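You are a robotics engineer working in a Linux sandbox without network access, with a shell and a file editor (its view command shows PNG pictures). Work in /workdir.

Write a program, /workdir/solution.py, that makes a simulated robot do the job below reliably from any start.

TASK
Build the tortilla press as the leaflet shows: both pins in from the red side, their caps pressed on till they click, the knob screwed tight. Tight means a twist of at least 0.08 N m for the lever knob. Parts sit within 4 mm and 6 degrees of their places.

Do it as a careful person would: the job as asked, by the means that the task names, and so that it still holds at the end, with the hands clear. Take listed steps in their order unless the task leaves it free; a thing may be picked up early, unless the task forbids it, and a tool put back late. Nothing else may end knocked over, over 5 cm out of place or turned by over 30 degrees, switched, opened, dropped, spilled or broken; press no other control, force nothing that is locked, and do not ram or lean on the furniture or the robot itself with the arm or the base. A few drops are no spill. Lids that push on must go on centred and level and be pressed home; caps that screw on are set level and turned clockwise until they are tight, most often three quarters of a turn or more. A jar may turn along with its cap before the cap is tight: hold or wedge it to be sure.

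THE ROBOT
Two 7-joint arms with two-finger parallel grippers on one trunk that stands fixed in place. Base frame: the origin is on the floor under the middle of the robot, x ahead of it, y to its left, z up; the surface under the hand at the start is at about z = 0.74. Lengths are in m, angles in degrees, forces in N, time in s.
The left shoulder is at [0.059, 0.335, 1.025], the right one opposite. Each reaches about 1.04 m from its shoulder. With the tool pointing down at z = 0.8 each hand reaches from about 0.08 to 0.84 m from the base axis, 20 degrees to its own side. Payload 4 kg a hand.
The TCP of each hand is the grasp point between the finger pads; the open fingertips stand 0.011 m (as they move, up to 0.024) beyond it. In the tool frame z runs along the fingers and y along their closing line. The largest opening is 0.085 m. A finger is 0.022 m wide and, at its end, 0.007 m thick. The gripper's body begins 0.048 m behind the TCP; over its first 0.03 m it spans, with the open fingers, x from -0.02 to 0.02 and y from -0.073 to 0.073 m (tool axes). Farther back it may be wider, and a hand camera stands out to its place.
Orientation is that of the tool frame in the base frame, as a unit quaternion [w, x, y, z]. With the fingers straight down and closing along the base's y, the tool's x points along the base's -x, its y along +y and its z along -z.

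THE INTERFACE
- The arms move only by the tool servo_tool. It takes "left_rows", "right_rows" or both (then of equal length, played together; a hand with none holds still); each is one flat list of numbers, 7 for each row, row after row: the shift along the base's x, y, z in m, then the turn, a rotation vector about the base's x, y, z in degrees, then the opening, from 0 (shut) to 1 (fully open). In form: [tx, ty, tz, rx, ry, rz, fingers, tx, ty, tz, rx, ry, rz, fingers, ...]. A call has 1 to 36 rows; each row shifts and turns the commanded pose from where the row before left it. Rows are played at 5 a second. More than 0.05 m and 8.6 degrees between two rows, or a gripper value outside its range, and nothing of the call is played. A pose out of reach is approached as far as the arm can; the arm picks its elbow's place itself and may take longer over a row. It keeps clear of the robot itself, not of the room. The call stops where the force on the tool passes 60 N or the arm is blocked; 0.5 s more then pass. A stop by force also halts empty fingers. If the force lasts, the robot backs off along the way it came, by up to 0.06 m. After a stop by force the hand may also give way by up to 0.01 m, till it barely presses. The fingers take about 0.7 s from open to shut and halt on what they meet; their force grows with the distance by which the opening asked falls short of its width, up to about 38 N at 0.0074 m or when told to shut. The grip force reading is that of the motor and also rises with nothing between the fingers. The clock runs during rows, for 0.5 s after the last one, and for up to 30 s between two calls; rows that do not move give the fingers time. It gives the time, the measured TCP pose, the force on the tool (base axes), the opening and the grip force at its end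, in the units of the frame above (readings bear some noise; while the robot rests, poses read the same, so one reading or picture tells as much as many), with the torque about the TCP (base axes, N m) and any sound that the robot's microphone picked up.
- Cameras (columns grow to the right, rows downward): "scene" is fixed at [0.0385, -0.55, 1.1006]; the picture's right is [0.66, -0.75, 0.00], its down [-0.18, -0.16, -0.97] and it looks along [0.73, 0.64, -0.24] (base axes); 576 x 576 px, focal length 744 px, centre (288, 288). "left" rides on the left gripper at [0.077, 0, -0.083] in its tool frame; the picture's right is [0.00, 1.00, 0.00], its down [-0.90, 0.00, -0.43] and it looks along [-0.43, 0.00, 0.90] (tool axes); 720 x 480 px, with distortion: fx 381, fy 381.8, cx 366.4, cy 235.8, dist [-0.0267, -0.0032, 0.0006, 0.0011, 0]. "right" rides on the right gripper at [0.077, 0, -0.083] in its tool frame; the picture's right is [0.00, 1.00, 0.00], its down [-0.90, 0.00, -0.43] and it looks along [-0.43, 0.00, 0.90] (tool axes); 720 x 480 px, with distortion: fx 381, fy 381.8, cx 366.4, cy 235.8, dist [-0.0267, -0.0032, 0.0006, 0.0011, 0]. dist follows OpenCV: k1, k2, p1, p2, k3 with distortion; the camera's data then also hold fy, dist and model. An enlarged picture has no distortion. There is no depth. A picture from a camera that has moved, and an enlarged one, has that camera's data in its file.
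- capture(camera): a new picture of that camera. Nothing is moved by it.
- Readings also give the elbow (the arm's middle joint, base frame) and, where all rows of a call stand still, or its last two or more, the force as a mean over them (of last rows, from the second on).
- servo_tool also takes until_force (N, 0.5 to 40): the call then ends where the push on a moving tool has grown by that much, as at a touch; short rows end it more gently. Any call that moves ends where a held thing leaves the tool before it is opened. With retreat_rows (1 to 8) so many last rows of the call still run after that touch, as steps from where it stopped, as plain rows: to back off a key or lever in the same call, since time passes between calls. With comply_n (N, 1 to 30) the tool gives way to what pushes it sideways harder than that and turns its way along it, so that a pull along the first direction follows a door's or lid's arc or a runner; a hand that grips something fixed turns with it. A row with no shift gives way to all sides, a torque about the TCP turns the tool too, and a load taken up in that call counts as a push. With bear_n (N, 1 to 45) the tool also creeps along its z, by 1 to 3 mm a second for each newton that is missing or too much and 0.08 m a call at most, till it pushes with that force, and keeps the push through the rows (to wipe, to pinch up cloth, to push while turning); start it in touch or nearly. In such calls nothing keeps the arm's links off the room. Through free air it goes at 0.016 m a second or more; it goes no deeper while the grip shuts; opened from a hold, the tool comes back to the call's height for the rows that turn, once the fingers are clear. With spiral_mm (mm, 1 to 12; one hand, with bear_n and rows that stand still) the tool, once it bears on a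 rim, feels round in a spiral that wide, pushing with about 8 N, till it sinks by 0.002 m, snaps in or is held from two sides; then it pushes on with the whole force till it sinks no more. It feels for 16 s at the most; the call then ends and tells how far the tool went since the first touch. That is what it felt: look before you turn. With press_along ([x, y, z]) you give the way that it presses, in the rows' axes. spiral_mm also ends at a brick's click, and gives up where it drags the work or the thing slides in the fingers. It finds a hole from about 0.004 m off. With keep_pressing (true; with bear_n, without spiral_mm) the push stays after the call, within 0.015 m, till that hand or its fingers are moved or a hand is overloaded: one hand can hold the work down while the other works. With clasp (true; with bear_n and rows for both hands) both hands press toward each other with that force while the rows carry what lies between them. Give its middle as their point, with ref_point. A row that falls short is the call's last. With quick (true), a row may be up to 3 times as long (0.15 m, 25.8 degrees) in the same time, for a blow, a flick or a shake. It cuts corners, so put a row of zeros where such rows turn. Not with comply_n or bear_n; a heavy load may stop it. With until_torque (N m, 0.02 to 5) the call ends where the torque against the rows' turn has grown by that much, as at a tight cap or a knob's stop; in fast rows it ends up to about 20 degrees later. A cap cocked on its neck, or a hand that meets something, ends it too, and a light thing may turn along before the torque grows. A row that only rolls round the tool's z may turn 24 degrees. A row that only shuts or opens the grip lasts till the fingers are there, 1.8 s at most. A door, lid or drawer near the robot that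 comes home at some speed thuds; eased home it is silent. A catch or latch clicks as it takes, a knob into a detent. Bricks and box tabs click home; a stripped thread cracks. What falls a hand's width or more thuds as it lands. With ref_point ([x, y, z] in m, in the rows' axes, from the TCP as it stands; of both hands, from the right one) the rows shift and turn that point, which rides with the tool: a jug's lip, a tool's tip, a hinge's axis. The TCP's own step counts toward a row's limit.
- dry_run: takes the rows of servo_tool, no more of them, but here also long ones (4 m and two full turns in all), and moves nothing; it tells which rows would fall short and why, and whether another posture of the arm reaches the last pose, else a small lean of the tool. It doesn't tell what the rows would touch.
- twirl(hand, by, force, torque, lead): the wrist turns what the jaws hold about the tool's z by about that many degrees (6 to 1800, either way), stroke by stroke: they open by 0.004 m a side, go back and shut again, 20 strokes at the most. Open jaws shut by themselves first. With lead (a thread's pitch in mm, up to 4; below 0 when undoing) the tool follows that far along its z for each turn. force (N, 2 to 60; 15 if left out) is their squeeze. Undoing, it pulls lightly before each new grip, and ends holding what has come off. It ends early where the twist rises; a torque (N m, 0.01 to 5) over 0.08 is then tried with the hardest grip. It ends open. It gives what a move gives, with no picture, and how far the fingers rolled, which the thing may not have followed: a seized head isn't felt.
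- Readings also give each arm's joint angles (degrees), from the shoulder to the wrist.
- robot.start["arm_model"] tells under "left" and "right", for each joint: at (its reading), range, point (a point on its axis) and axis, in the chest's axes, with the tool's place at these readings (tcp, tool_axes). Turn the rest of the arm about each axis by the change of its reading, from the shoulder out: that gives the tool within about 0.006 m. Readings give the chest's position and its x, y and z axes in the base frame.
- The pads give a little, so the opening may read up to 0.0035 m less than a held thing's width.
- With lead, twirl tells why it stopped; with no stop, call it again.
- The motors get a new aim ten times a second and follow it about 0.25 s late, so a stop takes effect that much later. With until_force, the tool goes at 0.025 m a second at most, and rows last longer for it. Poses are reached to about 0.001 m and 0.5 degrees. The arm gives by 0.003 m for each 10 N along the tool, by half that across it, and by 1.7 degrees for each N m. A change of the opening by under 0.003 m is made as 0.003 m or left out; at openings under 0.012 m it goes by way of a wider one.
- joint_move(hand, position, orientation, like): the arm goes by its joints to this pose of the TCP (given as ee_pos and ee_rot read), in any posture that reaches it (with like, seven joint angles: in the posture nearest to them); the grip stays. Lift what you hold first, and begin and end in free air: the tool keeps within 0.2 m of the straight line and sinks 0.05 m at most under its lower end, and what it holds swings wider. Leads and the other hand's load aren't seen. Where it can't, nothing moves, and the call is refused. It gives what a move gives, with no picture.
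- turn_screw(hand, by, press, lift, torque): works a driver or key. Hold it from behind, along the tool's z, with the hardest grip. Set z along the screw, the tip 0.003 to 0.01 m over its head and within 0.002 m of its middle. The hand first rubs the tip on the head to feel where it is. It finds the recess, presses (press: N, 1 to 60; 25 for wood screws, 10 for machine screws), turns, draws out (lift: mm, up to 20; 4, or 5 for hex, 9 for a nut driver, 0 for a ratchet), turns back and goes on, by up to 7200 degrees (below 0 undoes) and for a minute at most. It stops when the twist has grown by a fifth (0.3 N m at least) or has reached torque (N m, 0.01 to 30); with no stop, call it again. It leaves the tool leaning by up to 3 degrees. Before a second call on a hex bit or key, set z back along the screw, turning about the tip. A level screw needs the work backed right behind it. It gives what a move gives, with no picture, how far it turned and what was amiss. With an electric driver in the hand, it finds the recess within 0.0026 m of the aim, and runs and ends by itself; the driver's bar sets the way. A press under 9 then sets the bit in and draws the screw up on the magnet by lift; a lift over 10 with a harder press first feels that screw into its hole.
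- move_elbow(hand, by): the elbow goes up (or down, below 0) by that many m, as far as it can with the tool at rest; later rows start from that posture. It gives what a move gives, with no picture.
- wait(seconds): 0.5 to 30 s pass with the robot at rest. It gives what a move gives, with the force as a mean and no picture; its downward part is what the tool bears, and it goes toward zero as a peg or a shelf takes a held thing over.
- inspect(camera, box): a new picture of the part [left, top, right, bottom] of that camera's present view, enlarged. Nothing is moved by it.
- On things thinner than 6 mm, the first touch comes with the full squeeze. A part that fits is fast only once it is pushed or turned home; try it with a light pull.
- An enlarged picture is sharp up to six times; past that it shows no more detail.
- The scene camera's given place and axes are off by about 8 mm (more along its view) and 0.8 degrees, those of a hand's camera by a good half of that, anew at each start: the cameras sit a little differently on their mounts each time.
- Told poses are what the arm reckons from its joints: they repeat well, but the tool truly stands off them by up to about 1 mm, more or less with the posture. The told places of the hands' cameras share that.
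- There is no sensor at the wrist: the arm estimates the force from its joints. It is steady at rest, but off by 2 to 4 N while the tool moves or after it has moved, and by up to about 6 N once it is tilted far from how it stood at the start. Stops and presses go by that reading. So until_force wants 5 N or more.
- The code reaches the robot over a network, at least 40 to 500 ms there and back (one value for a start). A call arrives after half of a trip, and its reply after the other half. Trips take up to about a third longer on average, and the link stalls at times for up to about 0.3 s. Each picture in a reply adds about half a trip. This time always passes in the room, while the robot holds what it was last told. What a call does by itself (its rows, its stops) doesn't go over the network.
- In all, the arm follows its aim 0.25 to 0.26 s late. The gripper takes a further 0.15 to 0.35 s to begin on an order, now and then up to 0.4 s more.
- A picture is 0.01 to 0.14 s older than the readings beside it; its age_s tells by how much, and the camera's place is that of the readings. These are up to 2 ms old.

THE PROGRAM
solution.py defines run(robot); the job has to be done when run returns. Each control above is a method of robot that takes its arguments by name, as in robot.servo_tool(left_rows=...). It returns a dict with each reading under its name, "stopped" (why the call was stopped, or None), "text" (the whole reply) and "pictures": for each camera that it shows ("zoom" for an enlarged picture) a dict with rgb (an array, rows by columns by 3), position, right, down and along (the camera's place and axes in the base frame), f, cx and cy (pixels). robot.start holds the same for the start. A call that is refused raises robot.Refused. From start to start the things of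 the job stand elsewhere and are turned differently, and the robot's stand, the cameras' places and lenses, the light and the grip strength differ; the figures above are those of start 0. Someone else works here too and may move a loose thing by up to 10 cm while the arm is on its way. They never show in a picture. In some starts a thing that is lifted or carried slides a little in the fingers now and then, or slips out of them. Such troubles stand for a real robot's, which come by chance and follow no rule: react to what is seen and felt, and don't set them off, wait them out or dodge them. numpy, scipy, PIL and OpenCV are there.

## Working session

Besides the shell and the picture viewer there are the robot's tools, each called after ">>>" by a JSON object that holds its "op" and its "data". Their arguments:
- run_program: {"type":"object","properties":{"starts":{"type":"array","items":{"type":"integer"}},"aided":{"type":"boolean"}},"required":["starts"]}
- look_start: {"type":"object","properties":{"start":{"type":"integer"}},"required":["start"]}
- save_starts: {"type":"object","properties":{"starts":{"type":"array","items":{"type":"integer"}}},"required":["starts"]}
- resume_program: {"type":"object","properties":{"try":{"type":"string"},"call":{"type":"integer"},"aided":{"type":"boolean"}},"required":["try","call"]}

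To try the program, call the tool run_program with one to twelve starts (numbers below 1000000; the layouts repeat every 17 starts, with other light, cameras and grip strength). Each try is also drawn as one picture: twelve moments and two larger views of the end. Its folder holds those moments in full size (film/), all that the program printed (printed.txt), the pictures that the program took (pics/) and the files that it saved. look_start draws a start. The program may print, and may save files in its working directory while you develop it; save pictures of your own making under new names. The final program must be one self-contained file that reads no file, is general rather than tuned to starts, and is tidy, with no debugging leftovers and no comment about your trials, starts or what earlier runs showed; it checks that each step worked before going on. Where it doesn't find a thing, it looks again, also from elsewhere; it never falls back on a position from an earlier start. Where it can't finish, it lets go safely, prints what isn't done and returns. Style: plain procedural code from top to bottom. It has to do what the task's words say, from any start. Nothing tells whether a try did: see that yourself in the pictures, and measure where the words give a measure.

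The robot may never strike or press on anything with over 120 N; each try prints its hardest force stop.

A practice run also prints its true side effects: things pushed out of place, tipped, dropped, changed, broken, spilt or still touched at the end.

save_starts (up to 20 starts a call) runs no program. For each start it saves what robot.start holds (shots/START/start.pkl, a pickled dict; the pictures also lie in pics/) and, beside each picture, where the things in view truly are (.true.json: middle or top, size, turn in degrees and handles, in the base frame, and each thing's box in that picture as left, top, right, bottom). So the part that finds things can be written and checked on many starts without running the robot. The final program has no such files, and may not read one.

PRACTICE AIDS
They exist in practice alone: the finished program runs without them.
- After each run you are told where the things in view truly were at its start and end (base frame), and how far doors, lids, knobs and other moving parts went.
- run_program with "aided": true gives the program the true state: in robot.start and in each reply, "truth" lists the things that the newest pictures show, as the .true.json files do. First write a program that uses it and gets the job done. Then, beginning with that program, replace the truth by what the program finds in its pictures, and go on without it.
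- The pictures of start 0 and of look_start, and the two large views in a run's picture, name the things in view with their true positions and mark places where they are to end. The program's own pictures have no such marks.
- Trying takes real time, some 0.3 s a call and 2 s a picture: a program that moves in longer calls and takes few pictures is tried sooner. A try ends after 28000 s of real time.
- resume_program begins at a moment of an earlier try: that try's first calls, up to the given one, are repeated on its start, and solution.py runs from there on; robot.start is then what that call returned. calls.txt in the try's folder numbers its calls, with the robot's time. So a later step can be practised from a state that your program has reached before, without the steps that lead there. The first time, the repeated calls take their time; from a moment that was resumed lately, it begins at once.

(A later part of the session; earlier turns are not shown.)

```bash
cd /workdir && cat src/4_finding.py
```

```text
# ---------------------------------------------------------------- finding and measuring

SURE = 0.62                             # the agreement from which a part counts as seen
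FLAT = [5, 5, 0.4, 0.1, 0.1, 3]         # how far a part that stands on the board may be off
LOOSE = [6, 6, 6, 8, 8, 8]              # and one that has fallen


def leeway(name, normal, off_plane, tilt):
    """How far a part may be off that slides and turns freely only in the plane with this normal."""
    share = (normal @ where(name)[:3, :3]) ** 2
    return np.r_[3 + (off_plane - 3) * share, tilt + (4 - tilt) * share]


def held_leeway(name):
    return leeway(name, tool(parts[name][0])[:3, 1], 0.6, 0.6)


def corners_of(name, pose=None, margin=0):
    """The corners of a box round a part."""
    points = apply(where(name) if pose is None else pose, hull_of(name))
    return block(*zip(points.min(axis=0) - margin, points.max(axis=0) + margin))


def middle_of(name):
    return corners_of(name).mean(axis=0)


def levelled(name):
    """The pose of the base or the holder, set square on the board."""
    return shift(*where(name)[:2, 3], BOARD + (26 if name == 'base' else 0)) @ turn(z=heading(where(name)))


def turned(pose, angles):
    """A pose turned about the upright through its origin by each of these angles."""
    return [placed(turn(z=angle) @ pose, pose[:3, 3]) for angle in angles]


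def wake(robot):
    """Note the arms and the cameras, and turn both hands so that their cameras are on the far side."""
    heed(robot.start)
    for hand in HANDS:
        model = robot.start['arm_model'][hand]
        pivots = (np.array(model['point']) + readings['chest position']) * 1000
        arms[hand] = list(zip(pivots, np.array(model['axis']), model['at']))[:6]
        openings[hand], zeros[hand] = 85, np.zeros(6)
    for hand in HANDS:
        shot = prepare(robot.start['pictures'][hand], hand)
        cameras[hand] = {key: shot[key] for key in ('hand', 'lens', 'size', 'jitter')}
        cameras[hand]['place'] = inv(tool(hand)) @ shot['place']
    play(robot, {hand: steps_along(hand, [shift(480, 300 * side, 1030) @ aim(0, -80 * side)])
                 for hand, side in SIDES.items()})


def overviews(robot):
    """Pairs of pictures of the whole table top, each pair from another place."""
    for x, y, tilt in ((680, 190, 25), (640, 250, 45), (740, 160, 25)):
        play(robot, {hand: steps_along(hand, [facing(hand, (x, 30 + y * side, BOARD), tilt, 0, 340)])
                     for hand, side in SIDES.items()}, rest=1)
        yield [look(robot, hand) for hand in HANDS]


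def calibrate(robot, shots):
    """Measure how the cameras sit and how the joints stand off, from pictures of the base from several sides."""
    base, shots = levelled('base'), list(shots)
    for hand in HANDS:
        park(robot, other_hand(hand))
        for tilt, azimuth in ((70, 0), (74, 70), (45, 90)):
            travel(robot, hand, facing(hand, base[:3, 3], tilt, -SIDES[hand] * azimuth, 300))
            shots.append(look(robot, hand))
    poses = [shift(z=z) @ pose for pose in turned(base, (-2, -1, 0, 1, 2)) for z in (-9, -4.5, 0, 4.5, 9)]
    spread, good = [6, 6, 6, 0.7, 0.7, 1.5], []
    for shot in shots:
        settle([shot], 'base', search([shot], 'base', poses, 30, 3), spread)
        if settle([shot], 'base', [where('base')], spread) > 0.72:
            shot['jitter'] = inv(camera(shot)) @ base @ inv(where('base')) @ camera(shot)
            good.append(shot)
    put('base', base)
    if any(sum(shot['hand'] == hand for shot in good) < 3 for hand in HANDS):
        raise Trouble('the base is not seen well enough to check the cameras')
    fit(good, {'base': [8, 8, 0.2, 0.05, 0.05, 2]}, calibrate=True)
    if any(norm(shot['jitter'][:3, 3]) > 2.5 for shot in good):
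        raise Trouble('the pictures of the base do not agree')


def survey(robot):
    """Find the base, check the cameras on it, and find the rest of the kit round it."""
    parts.clear()
    for hand in HANDS:
        mounts[hand], zeros[hand] = np.eye(4), np.zeros(6)
    put('base', shift(700, 0, BOARD + 26))
    poses = tiled(turned(where('base'), range(-21, 22, 3)), 120, 240)
    for shots in overviews(robot):
        candidates = search(shots, 'base', poses, 60, 5)
        if any(settle([shot], 'base', candidates, [5, 5, 5, 0.3, 0.3, 3]) > SURE for shot in shots):
            break
    else:
        raise Trouble('the base is not found')
    put('board', levelled('base') @ shift(z=-26))
    calibrate(robot, shots)
    put('board', levelled('base') @ shift(z=-26))
    fresh = overviews(robot)
    for name in ('holder', 'plate', 'lever', 'knob'):
        put(name, where('board'))
        parts.update({seated: ('holder', seat) for seated, seat in SEATS.items() if name == 'holder'})
        poses = tiled(turned(where('board'), (0,) if name == 'knob' else (-6, -3, 0, 3, 6)), 120, 360)
        while settle(shots, name, search(shots, name, poses, 60, 4, keep=8), FLAT) < SURE:
            shots = next(fresh, None)
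            if shots is None:
                raise Trouble(f'the {name} is not found')


def root_of(name):
    """The base or the holder, where a part rides on one of them."""
    return next((root for root in ('base', 'holder') if name in family(root)), None)


def track(shots, root, far=False):
    """Measure where the base or the holder stands now, searching far if asked; whether it is seen."""
    before, last = dict(parts), levelled(root)
    for name in mounted:
        if name not in ('plate', 'lever'):
            put(name, place_of(name), carrier_of(name))
    searches = [(0.88, turned(last, range(-2, 3)), 9, 1.5), (0.75, turned(last, range(-12, 13, 2)), 40, 3)]
    if far:
        searches.append((SURE, tiled(turned(last, range(-30, 31, 3)), 120, 120), 60, 5))
    score = settle(shots, root, [last], FLAT)
    for enough, poses, reach, step in searches:
        if score < enough:
            candidates = [levelled(root)] + search(shots, root, poses, reach, step, keep=4)
            score = settle(shots, root, candidates, FLAT, favour=0)
    if score < SURE:
        parts.update(before)
    return score >= SURE


def still_there(shots, name, place=None):
    """Measure a resting part afresh, near where it was or in the place that it should have; whether it is there."""
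    before, root = dict(parts), root_of(name)
    if root and place is None:
        track(shots, root)
    candidates = [where(name)] + search(shots, name, turned(where(name), (-4, 0, 4)), 10, 1.5, keep=2)
    if place is None:
        score = settle(shots, name, candidates, leeway(name, UP, 0.8, 0.3), favour=0.08)
    else:
        score = settle(shots, name, [place] + candidates, leeway(name, UP, 1.5, 1.5), favour=0.08)
    if score < SURE:
        parts.update(before)
    return score >= SURE


def look_round(robot, point, box=None):
    """Pictures of a place from above and from two sides, enlarged round the box if one is given."""
    near, far = HANDS if point[1] >= 0 else HANDS[::-1]
    shots = []
    for hand, tilt, azimuth in ((near, 30, 0), (near, 60, 70), (far, 66, 50), (near, 66, 0), (near, 48, 30)):
        pose = facing(hand, point, tilt, -SIDES[hand] * azimuth, 300)
        if len(shots) < 3 and stretch(hand, pose) < 715 and gap(hand_bodies(hand, pose, 85), standing()) > 15:
            park(robot, other_hand(hand))
            openings[hand] = 85
            travel(robot, hand, pose)
            shots.append(look(robot, hand, box))
    return shots


def vacant(name, poses, ignoring=()):
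    """Those of a part's poses that nothing else takes up."""
    things = standing(but=dict.fromkeys((name, *ignoring)))
    return [pose for pose in poses if gap(bodies([(pose, SHAPES[kind(name)])]), things) > -6]


def nests(name):
    """The poses in which a part is held by others: its place, and the free seats of the holder that fit it."""
    seats = [where('holder') @ seat for other, seat in SEATS.items() if kind(other) == kind(name)]
    return [place_of(name)] + vacant(name, seats, ignoring=['holder'])


def hunt(shots, name, point, reach, lean):
    """The likeliest poses within reach of a point for a part that lies, stands or leans by about so much."""
    dice = np.random.default_rng(0)
    step = np.clip(np.degrees(12 / np.ptp(hull_of(name), axis=0).max()), 3, 15)
    poses = [centred(name, turn(*dice.normal(0, lean, 2)) @ turn(z=yaw) @ rest, point)
             for rest in RESTS[kind(name)] for yaw in np.arange(0, 360, step)]
    poses = tiled(poses, reach - 60, reach - 60) if reach > 60 else poses
    candidates = search(shots, name, poses, min(reach, 60), 4 if reach > 20 else 2, keep=10, heights=relief(name))
    for spread in (1.5 * step, 0.7 * step):
        poses = [centred(name, turn(*dice.normal(0, spread, 3)) @ pose, apply(pose, centre_of(name)))
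                 for pose in candidates for _ in range(15)]
        candidates = vacant(name, search(shots, name, candidates + poses, 9, 3, axes=np.eye(3), keep=8))
    return candidates


def righted(name):
    """The pose of a part, turned by as little as it takes into one of its ways of resting."""
    pose, point = where(name), apply(where(name), centre_of(name))
    ups = [(pose @ spin @ inv(rest))[:3, 2] for rest in RESTS[kind(name)] for spin in spins(name)]
    up = max(ups, key=lambda up: up[2])
    return centred(name, turn(*np.degrees(np.cross(up, UP))) @ pose, point)


def confirm(robot, name):
    """Look closely from three sides at a part that is roughly found, and settle how it lies; whether it is there."""
    point = apply(where(name), centre_of(name))
    shots = look_round(robot, point, corners_of(name, margin=25))
    score = settle(shots, name, [where(name), centred(name, where(name) @ turn(x=180), point)], LOOSE, favour=0)
    for lean, enough in ((0, 0.9), (20, 0.75)):
        if score < enough:
            score = settle(shots, name, [where(name)] + hunt(shots, name, point, 18, lean), LOOSE, favour=0)
    leaning = where(name)
    move_to(name, righted(name))
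    if settle(shots, name, [where(name)], leeway(name, UP, 2, 0.3)) < score - 0.04:
        move_to(name, leaning)
    return score > 0.68


def find_again(robot, name):
    """Look for a part that has fallen or been moved: where it was, round about, and all over the table."""
    root, ruled_out = root_of(name), []
    likely = 0.5 if SHAPES[kind(name)]['profiles'] else SURE
    for point in [middle_of(name)] + [apply(where('board'), (-30, y, 0)) for y in (0, 260, -260)]:
        point = np.r_[point[:2], BOARD + 20]
        shots = look_round(robot, point)
        for carrier in ('base', 'holder'):
            track(shots, carrier, far=carrier == root)
        put(name, where(name))
        last = where(name)
        for reach, lean in [(0, 0), *product((60, 180), (0, 12, 25))]:
            poses = hunt(shots, name, point, reach, lean) if reach else [last] + nests(name)
            poses = [pose for pose in poses if all(apart(name, pose, other) > 25 for other in ruled_out)]
            if poses and settle(shots, name, poses, LOOSE) > likely:
                ruled_out.append(where(name))
                if confirm(robot, name):
                    return
            put(name, last)
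    raise Trouble(f'the {name} is not found again')


def measure_held(shots, name):
    """Measure how a part sits in the fingers, where it can only slide and turn between the pads."""
    hand, seat = parts[name]
    pose = tool(hand)
    pads = pose @ shift(z=12)
    poses = [pads @ turn(y=angle) @ inv(pads) @ where(name) for angle in range(-24, 25, 4)]
    candidates = [where(name)] + search(shots, name, poses, 18, 1.5, axes=pose[:3, [0, 2]].T, keep=3)
    if settle(shots, name, candidates, held_leeway(name), favour=0.08) > SURE:
        return True
    parts[name] = (hand, seat)
    return False
```

```bash
cd /workdir && cat src/3_motion.py src/5_planning.py
```

```text
# ---------------------------------------------------------------- moving

def aim(tilt, azimuth=0.0, roll=0.0):
    """The tool with its camera on the upper side, tilted from straight down towards the azimuth."""
    return turn(z=azimuth) @ turn(x=roll) @ turn(y=-tilt) @ turn(x=180)


def raised(pose, by):
    return shift(z=by) @ pose


def other_hand(hand):
    return HANDS[1 - HANDS.index(hand)]


def load(hand):
    """The part that this hand holds, or None."""
    return next((name for name in parts if parts[name][0] == hand), None)


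def force(hand):
    return np.array(readings[hand + '_contact_force'], float)


def heed(reply):
    """Take in a reply's readings, and notice a part that has left the fingers."""
    readings.update({key: value for key, value in reply.items() if key != 'pictures'})
    for hand in HANDS:
        name = load(hand)
        if name and openings[hand] == 0 and width(hand) < 2.5:
            put(name, where(name))
            raise Moved(f'the {name} slipped out of the {hand} hand')
    return reply


def asked(hand):
    """The pose that the arm is following: the one last asked, as far as the readings bear it out."""
    lag = difference(aims.get(hand, told(hand)), told(hand))
    return told(hand) if norm(lag) > 2 else stepped(told(hand), -0.75 * lag)


def play(robot, steps, rest=0, **options):
    """Play each hand's steps (shift and turn), then so many rows at rest; the last call's reply."""
    count = max(len(rows) for rows in steps.values()) + rest
    for first in range(0, count, 36):
        for hand, rows in steps.items():
            rows = (list(rows) + [np.zeros(6)] * count)[first:min(first + 36, count)]
            aims[hand] = reduce(stepped, rows, asked(hand))
            options[hand + '_rows'] = [float(value) for row in rows
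                                       for value in (*row[:3] / 1000, *row[3:], openings[hand] / 85)]
        reply = heed(robot.servo_tool(**options))
        if reply['stopped']:
            aims.clear()
            break
    return reply


def steps_along(hand, route, stride=40.0):
    """Steps from where the hand is through these poses, with a halt at each corner."""
    steps = []
    for start, goal in zip([tool(hand) @ inv(told(hand)) @ asked(hand)] + route, route):
        leg = difference(start, goal)
        count = int(np.ceil(max(norm(leg[:3]) / stride, norm(leg[3:]) / 8)))
        if count:
            steps += [leg / count] * count + [np.zeros(6)]
    return steps[:-1] or [np.zeros(6)]


def go(robot, hand, goal, stride=40.0, rest=0, **options):
    return play(robot, {hand: steps_along(hand, [goal], stride)}, rest, **options)


def miss(hand, goal):
    """How far the hand is from a pose, with a degree counting as a millimetre."""
    return norm(difference(tool(hand), goal))


def open_to(robot, hand, opening):
    openings[hand] = min(opening, 85)
    play(robot, {hand: [np.zeros(6)]})


def stretch(hand, poses):
    """How far the wrist is from the shoulder; the arm is straight at 735."""
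    return norm(poses[..., :3, 3] - 310 * poses[..., :3, 2] - SHOULDERS[hand], axis=-1)


def bodies(members):
    """Shapes at poses, as one table of planes and one of corners, with where each solid starts in them."""
    planes = [solid for pose, form in members for solid in solids_of(pose, form, 0)]
    corners = [apply(pose, solid) for pose, form in members for solid in form['corners']]
    return [(np.vstack(group), np.cumsum([0] + [len(solid) for solid in group[:-1]])) for group in (planes, corners)]


def gap(one, other):
    """The least distance between two sets of bodies, or a little less; below zero where they overlap."""
    tables = []
    for ((planes, plane_starts), _), (_, (corners, corner_starts)) in ((one, other), (other, one)):
        heights = np.minimum.reduceat(planes[:, :3] @ corners.T + planes[:, 3:], corner_starts, axis=1)
        tables.append(np.maximum.reduceat(heights, plane_starts, axis=0))
    return np.maximum(tables[0], tables[1].T).min()


def hand_bodies(hand, pose, opening=None):
    """The hand at a pose, with what it holds."""
    name = load(hand)
    held = [(pose @ parts[name][1], SHAPES[kind(name)])] if name else []
    return bodies([(pose, hand_shape(round(width(hand) if opening is None else opening)))] + held)


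def standing(but=None):
    """The bodies of all that stands on the table; but gives parts another pose, or None to leave them out."""
    poses = {name: where(name) for name in parts if parts[name][0] not in HANDS} | (but or {})
    return bodies([(pose, SHAPES[kind(name)]) for name, pose in poses.items() if pose is not None])


def between(start, goal):
    leg = difference(start, goal)
    shares = np.linspace(0, 1, int(max(norm(leg[:3]) / 12, norm(leg[3:]) / 4)) + 2)
    return [stepped(start, leg * share) for share in shares]


def lifted(hand, pose, height, reach=700):
    """A pose raised to at least this height, and drawn towards the shoulder as far as the arm's reach asks."""
    pose = raised(pose, max(0, height - pose[2, 3]))
    while stretch(hand, pose) > reach:
        pose = shift(*(SHOULDERS[hand] - pose[:3, 3]) * (0.005, 0.005, 0)) @ pose
    return pose


def swing(robot, hand, pose):
    """Go to a high pose by the joints, ending with the elbow up and the wrist unwound; else go straight."""
    x, y, z, w = Rotation.from_matrix(pose[:3, :3]).as_quat().tolist()
    if tool(hand)[2, 3] > HIGH - 30:
        with suppress(robot.Refused):
            return heed(robot.joint_move(hand=hand, position=(pose[:3, 3] / 1000).tolist(),
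                                         orientation=[w, x, y, z], like=EASY))
    return go(robot, hand, pose)


def travel(robot, hand, goal, unwind=False):
    """Go to a pose over whatever stands between; the other hand makes way where it must."""
    start, other, things = tool(hand), other_hand(hand), standing()
    unwind = unwind or norm(difference(start, goal)[3:]) > (100 if load(hand) else 12)
    for height in np.arange(max(start[2, 3], goal[2, 3]), 1200, 10):
        route = [lifted(hand, pose, height, max(728, stretch(hand, pose))) for pose in (start, goal)] + [goal]
        if all(gap(hand_bodies(hand, pose), things) > (60 if unwind else 14) for pose in between(*route[:2])):
            break
    neighbour = hand_bodies(other, tool(other))
    crowded = any(gap(hand_bodies(hand, pose), neighbour) < 15 for pose in between(*route[:2]) + [goal])
    if crowded and not load(other) and goal is not PARKED[hand]:
        park(robot, other)
    if unwind:
        check(play(robot, {hand: steps_along(hand, [route[0], lifted(hand, route.pop(0), HIGH)], 45)}))
        check(swing(robot, hand, lifted(hand, route[0], HIGH)))
    check(play(robot, {hand: steps_along(hand, route, 20 if load(hand) else 45)}, rest=1))


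def check(reply):
    if reply['stopped']:
        raise Trouble(f'a hand was stopped on its way ({reply["stopped"]})')


def park(robot, hand):
    if miss(hand, PARKED[hand]) > 20:
        travel(robot, hand, PARKED[hand])


def arrive(robot, hand, goal):
    """Travel to a pose that has to be reached, if need be in another posture and with more room."""
    travel(robot, hand, goal)
    if miss(hand, goal) > 5:
        if not load(other_hand(hand)):
            park(robot, other_hand(hand))
        travel(robot, hand, goal, unwind=True)
    if miss(hand, goal) > 5:
        barred.append((hand, goal))
        raise Trouble(f'the {hand} hand cannot reach its place')


HIGH = 1000                         # from this height a move by the joints cannot sink into the kit
EASY = [0, 45, 0, 85, 0, 10, 0]     # joint angles with the elbow up and the wrist in the middle of its range
SIDES = {'left': 1, 'right': -1}
SHOULDERS = {hand: np.array([60, 335 * side, 1025]) for hand, side in SIDES.items()}
EASY_AIMS = {hand: aim(25, -45 * side) for hand, side in SIDES.items()}
PARKED = {hand: shift(420, 500 * side, 1000) @ aim(30) for hand, side in SIDES.items()}


# ---------------------------------------------------------------- looking

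def outlook(hand, pose):
    """The camera of a hand whose tool stands at this pose, in the form of a picture's."""
    return {**cameras[hand], 'place': pose @ cameras[hand]['place']}


def look(robot, hand, points=None):
    """A new picture by this hand's camera, enlarged round the points where that gains something."""
    if points is not None:
        view = outlook(hand, tool(hand))
        size = np.array(view['size'])
        pixels = np.clip(project(view, points)[0], 0, size)
        share = max(0.2, ((np.ptp(pixels, axis=0) + 16) / size).max())
        if share < 0.8:
            corner = np.clip((pixels.min(axis=0) + pixels.max(axis=0) - size * share) / 2, 0, size * (1 - share))
            box = [int(value) for value in (*corner, *(corner + size * share))]
            return prepare(heed(robot.inspect(camera=hand, box=box))['pictures']['zoom'], hand)
    return prepare(heed(robot.capture(camera=hand))['pictures'][hand], hand)


def facing(hand, point, tilt, azimuth, distance):
    """The tool pose from which the camera has a point just above the middle of its picture."""
    pose = aim(tilt, azimuth)
    return placed(pose, point - apply(pose, apply(cameras[hand]['place'], (0, -0.12 * distance, distance))))


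def viewpoints(hand, point, azimuths, keep_clear=()):
    """Free tool poses on the hand's own side from which its camera sees a point, the best first."""
    other, things = other_hand(hand), standing()
    neighbours = [hand_bodies(other, pose, max(width(other), 50)) for pose in (tool(other), *keep_clear)]
    for azimuth in azimuths:
        for distance, tilt in ((250, 74), (290, 74), (330, 74), (290, 60), (350, 60)):
            pose = facing(hand, point, tilt, -SIDES[hand] * azimuth, distance)
            body = hand_bodies(hand, pose, 85)
            free = gap(body, things) > 15 and all(gap(body, near) > 25 for near in neighbours)
            if free and stretch(hand, pose) < 715:
                yield pose
                break


# ---------------------------------------------------------------- choosing a grip

# Where a part can be pinched, the usual spot first: the spot, along which of its axes, and the width there.
ACROSS_X, ACROSS_Y, ACROSS_Z = turn(z=-90), turn(), turn(x=90)
POST_SIDES = ((ACROSS_Y, 32), (ACROSS_X, 18))
PINCHES = {
    'short post': [((0, 0, z), *side) for side in POST_SIDES for z in (33, 22, 9)]
                  + [((0, 0, -15), ACROSS_Y, 18), ((0, 0, 15.5), ACROSS_Z, 63)],
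    'tall post': [((0, 0, z), *side) for side in POST_SIDES for z in (62, 48, 28, 9)] + [((0, 0, -15), ACROSS_Y, 24)],
    'plate': [((0, y, 38), ACROSS_X, 22) for y in (4.5, -20, 30)],
    'lever': [((0, y, 12), *side) for side in ((ACROSS_X, 22), (ACROSS_Z, 24)) for y in (-50, 0, 40)],
    'pin': [((0, 0, z), ACROSS_Y, size) for z, size in ((-13.7, 20), (-7, 20), (20, 7), (45, 7))],
    'cap': [((0, 0, z), ACROSS_Y, 20) for z in (18.2, 12, 5)] + [((4, 0, 9), ACROSS_Z, 18)],
    'knob': [((0, 0, 24), ACROSS_Y, 31), ((3, 0, 18), ACROSS_Z, 36)],
}
# The usual grip: the hand, its tilt and how far the fingertips pass the spot; last, by how much
# the tilt may differ in a grip that is to set the part.
USUAL = {
    'short post': ('right', 38, 12, 100), 'tall post': ('right', 25, 12, 100),
    'plate': ('left', 12, 12, 45), 'lever': ('left', 25, 4, 45),
    'pin': ('right', 115, 5, 35), 'cap': ('right', 110, 1.1, 20), 'knob': ('left', 0, 17, 0),
}
# The way that a part comes from, in the base's axes; how far out it first meets the press, and where it first halts.
WAYS = {
    'short post': (UP, 16, 36), 'tall post': (UP, 16, 36), 'plate': (UP, 27, 87), 'lever': (UP, 28, 48),
    'pin': (-AHEAD, 75, 95), 'cap': (AHEAD, 14, 28), 'knob': (UP, 12, 32),
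}
# Flat tops on which a part can be set down to take it another way.
SHELVES = [('base', (-25, 0, 0)), ('board', (-120, 20, 0)), ('board', (-25, 240, 0)), ('board', (-120, 212, 0))]
SLACK, TIGHT = 12, 6    # by how much the fingers open round a part, and where there is little room


@lru_cache(maxsize=None)
def grips(name):
    """The ways to hold a part, the usual one first."""
    usual_hand, usual_tilt, usual_depth, lean = USUAL[kind(name)]
    pinches = PINCHES[kind(name)]
    ways = [(usual_hand, 0, usual_tilt, usual_depth)]
    ways += product(HANDS, range(len(pinches)), range(-165, 181, 15), (12, 6, 1))
    found = []
    for hand, index, tilt, depth in ways:
        spot, across, size = pinches[index]
        sets = abs(tilt - usual_tilt) <= lean and across is not ACROSS_Z
        found.append({'hand': hand, 'size': size, 'sets': sets, 'cost': index - depth / 3,
                      'pose': shift(*spot) @ across @ aim(tilt) @ shift(z=depth - fingertip(size))})
    return found


def drawn_back(pose, by):
    """A tool pose drawn back upwards, in the plane of the pads."""
    way = UP - pose[:3, 1] * pose[2, 1]
    return shift(*by * way / norm(way)) @ pose


def way_out(name, by):
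    return shift(*where('base')[:3, :3] @ WAYS[kind(name)][0] * by)


def angle_between(poses, other):
    return np.degrees(np.arccos(np.clip(((poses[..., :3, :3] * other[:3, :3]).sum(axis=(-1, -2)) - 1) / 2, -1, 1)))


def awkwardness(hand, poses):
    """How ill these tool poses suit an arm; infinite for those that are not to be used."""
    cost = angle_between(poses, EASY_AIMS[hand]) / 30 + 15 * abs(poses[:, 2, 1]) + 4 * poses[:, 2, 2]
    cost += np.maximum(stretch(hand, poses) - 690, 0) / 10
    usable = (poses[:, 2, 2] < -0.45) & (abs(poses[:, 2, 1]) < 0.62) & (stretch(hand, poses) < 728)
    return np.where(usable, cost, np.inf)


def as_drawn():
    """The exact places of the mounted parts, into which they yield when they are pushed."""
    return {name: place_of(name) for name in mounted}


def is_barred(hand, pose):
    return any(side == hand and norm(difference(pose, bad) / (110, 110, 110, 9, 9, 9)) < 1 for side, bad in barred)


def holds(name, pose, choices, slack=SLACK, least=0.5, setting=False):
    """For each grip that has room and reach with a part in this pose: its cost, its two tool poses and the slack."""
    far = {other: None for other in parts if other != 'board' and norm(middle_of(other) - pose[:3, 3]) > 260}
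    changes = far | (as_drawn() if setting else {})
    things, others = standing(but=changes | {name: pose}), standing(but=changes | {name: None})
    turns, found = np.array(spins(name)), {}
    for index, grip in enumerate(choices):
        costs = awkwardness(grip['hand'], pose @ turns @ grip['pose'])
        for best in np.argsort(costs)[:6]:
            if costs[best] == np.inf or (setting and not grip['sets']):
                break
            there = pose @ turns[best] @ grip['pose']
            if is_barred(grip['hand'], there):
                continue
            before = way_out(name, WAYS[kind(name)][2]) @ there if setting else drawn_back(there, 30)
            form = hand_shape(grip['size'] + slack)
            room = gap(bodies([(there, form)]), things)
            if (room > least and stretch(grip['hand'], before) < 734 and gap(bodies([(before, form)]), things) > least
                    and gap(bodies([(there, hand_shape(grip['size'] - 4))]), others) > least - 1.5):
                cost = costs[best] + max(0, 5 - room) + SLACK - slack
                found[index] = (cost, turns[best] @ grip['pose'], there, slack)
                break
    return found


def squared(name, pose):
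    """A turned piece's pose spun until its y lies level; any other part's pose as it is."""
    if not SHAPES[kind(name)]['profiles']:
        return pose
    reference = (AHEAD if abs(pose[2, 2]) > 0.95 else -UP) @ pose[:3, :3]
    return pose @ turn(z=np.degrees(np.arctan2(reference[1], reference[0])))


def stopovers(name):
    """Free poses in which a part can rest on the way, each with its cost."""
    things = standing(but={name: None})
    for (rank, (top, spot)), (shakiness, rest) in product(enumerate(SHELVES), enumerate(RESTS[kind(name)])):
        point = apply(where(top), spot)
        for yaw in range(0, 360, 45):
            pose = centred(name, turn(z=yaw) @ rest, point)
            pose = raised(pose, point[2] - apply(pose, hull_of(name))[:, 2].min())
            if gap(bodies([(raised(pose, 7), SHAPES[kind(name)])]), things) > 6:
                yield rank + 5 * shakiness, pose


def link(choices, one, other):
    """The best grip that serves in two poses, with no greater turn than a wrist makes easily: its cost and number."""
    turns = {index: angle_between(one[index][2], other[index][2]) for index in one if index in other}
    return min(((choices[index]['cost'] + one[index][0] + other[index][0] + angle / 30, index)
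                for index, angle in turns.items() if angle < 140), default=(np.inf, None))


def plan(name):
    """The next move that gets a part to its place.

    It is a grip, with the tool's pose on the part at the start and at the end, and the pose in which
    the part is to rest on the way (None if it goes straight in).
    """
    for choices in (grips(name)[:1], grips(name)):
        here = holds(name, where(name), choices, TIGHT) | holds(name, where(name), choices)
        targets = [(0, None, holds(name, place_of(name), choices, TIGHT, least=-2, setting=True))]
        if link(choices, here, targets[0][2])[1] is not None:
            break
    else:
        here = here or holds(name, where(name), choices, TIGHT, least=-4)
        resting = [(cost, pose, holds(name, pose, choices)) for cost, pose in stopovers(name) if here]
        for _ in range(3):
            onward = [min((rest + link(choices, held, then)[0] for rest, _, then in targets), default=np.inf)
                      for _, _, held in resting]
            targets = [(cost + rest, pose, held) for (cost, pose, held), rest in zip(resting, onward) if rest < np.inf]
            if any(link(choices, here, held)[1] is not None for _, _, held in targets):
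                break
        else:
            raise Trouble(f'no grip is found for the {name}')
    _, stopover, there = min(targets, key=lambda target: target[0] + link(choices, here, target[2])[0])
    index = link(choices, here, there)[1]
    _, start, _, slack = here[index]
    return {**choices[index], 'start': start, 'slack': slack, 'end': there[index][1], 'stopover': stopover}
```

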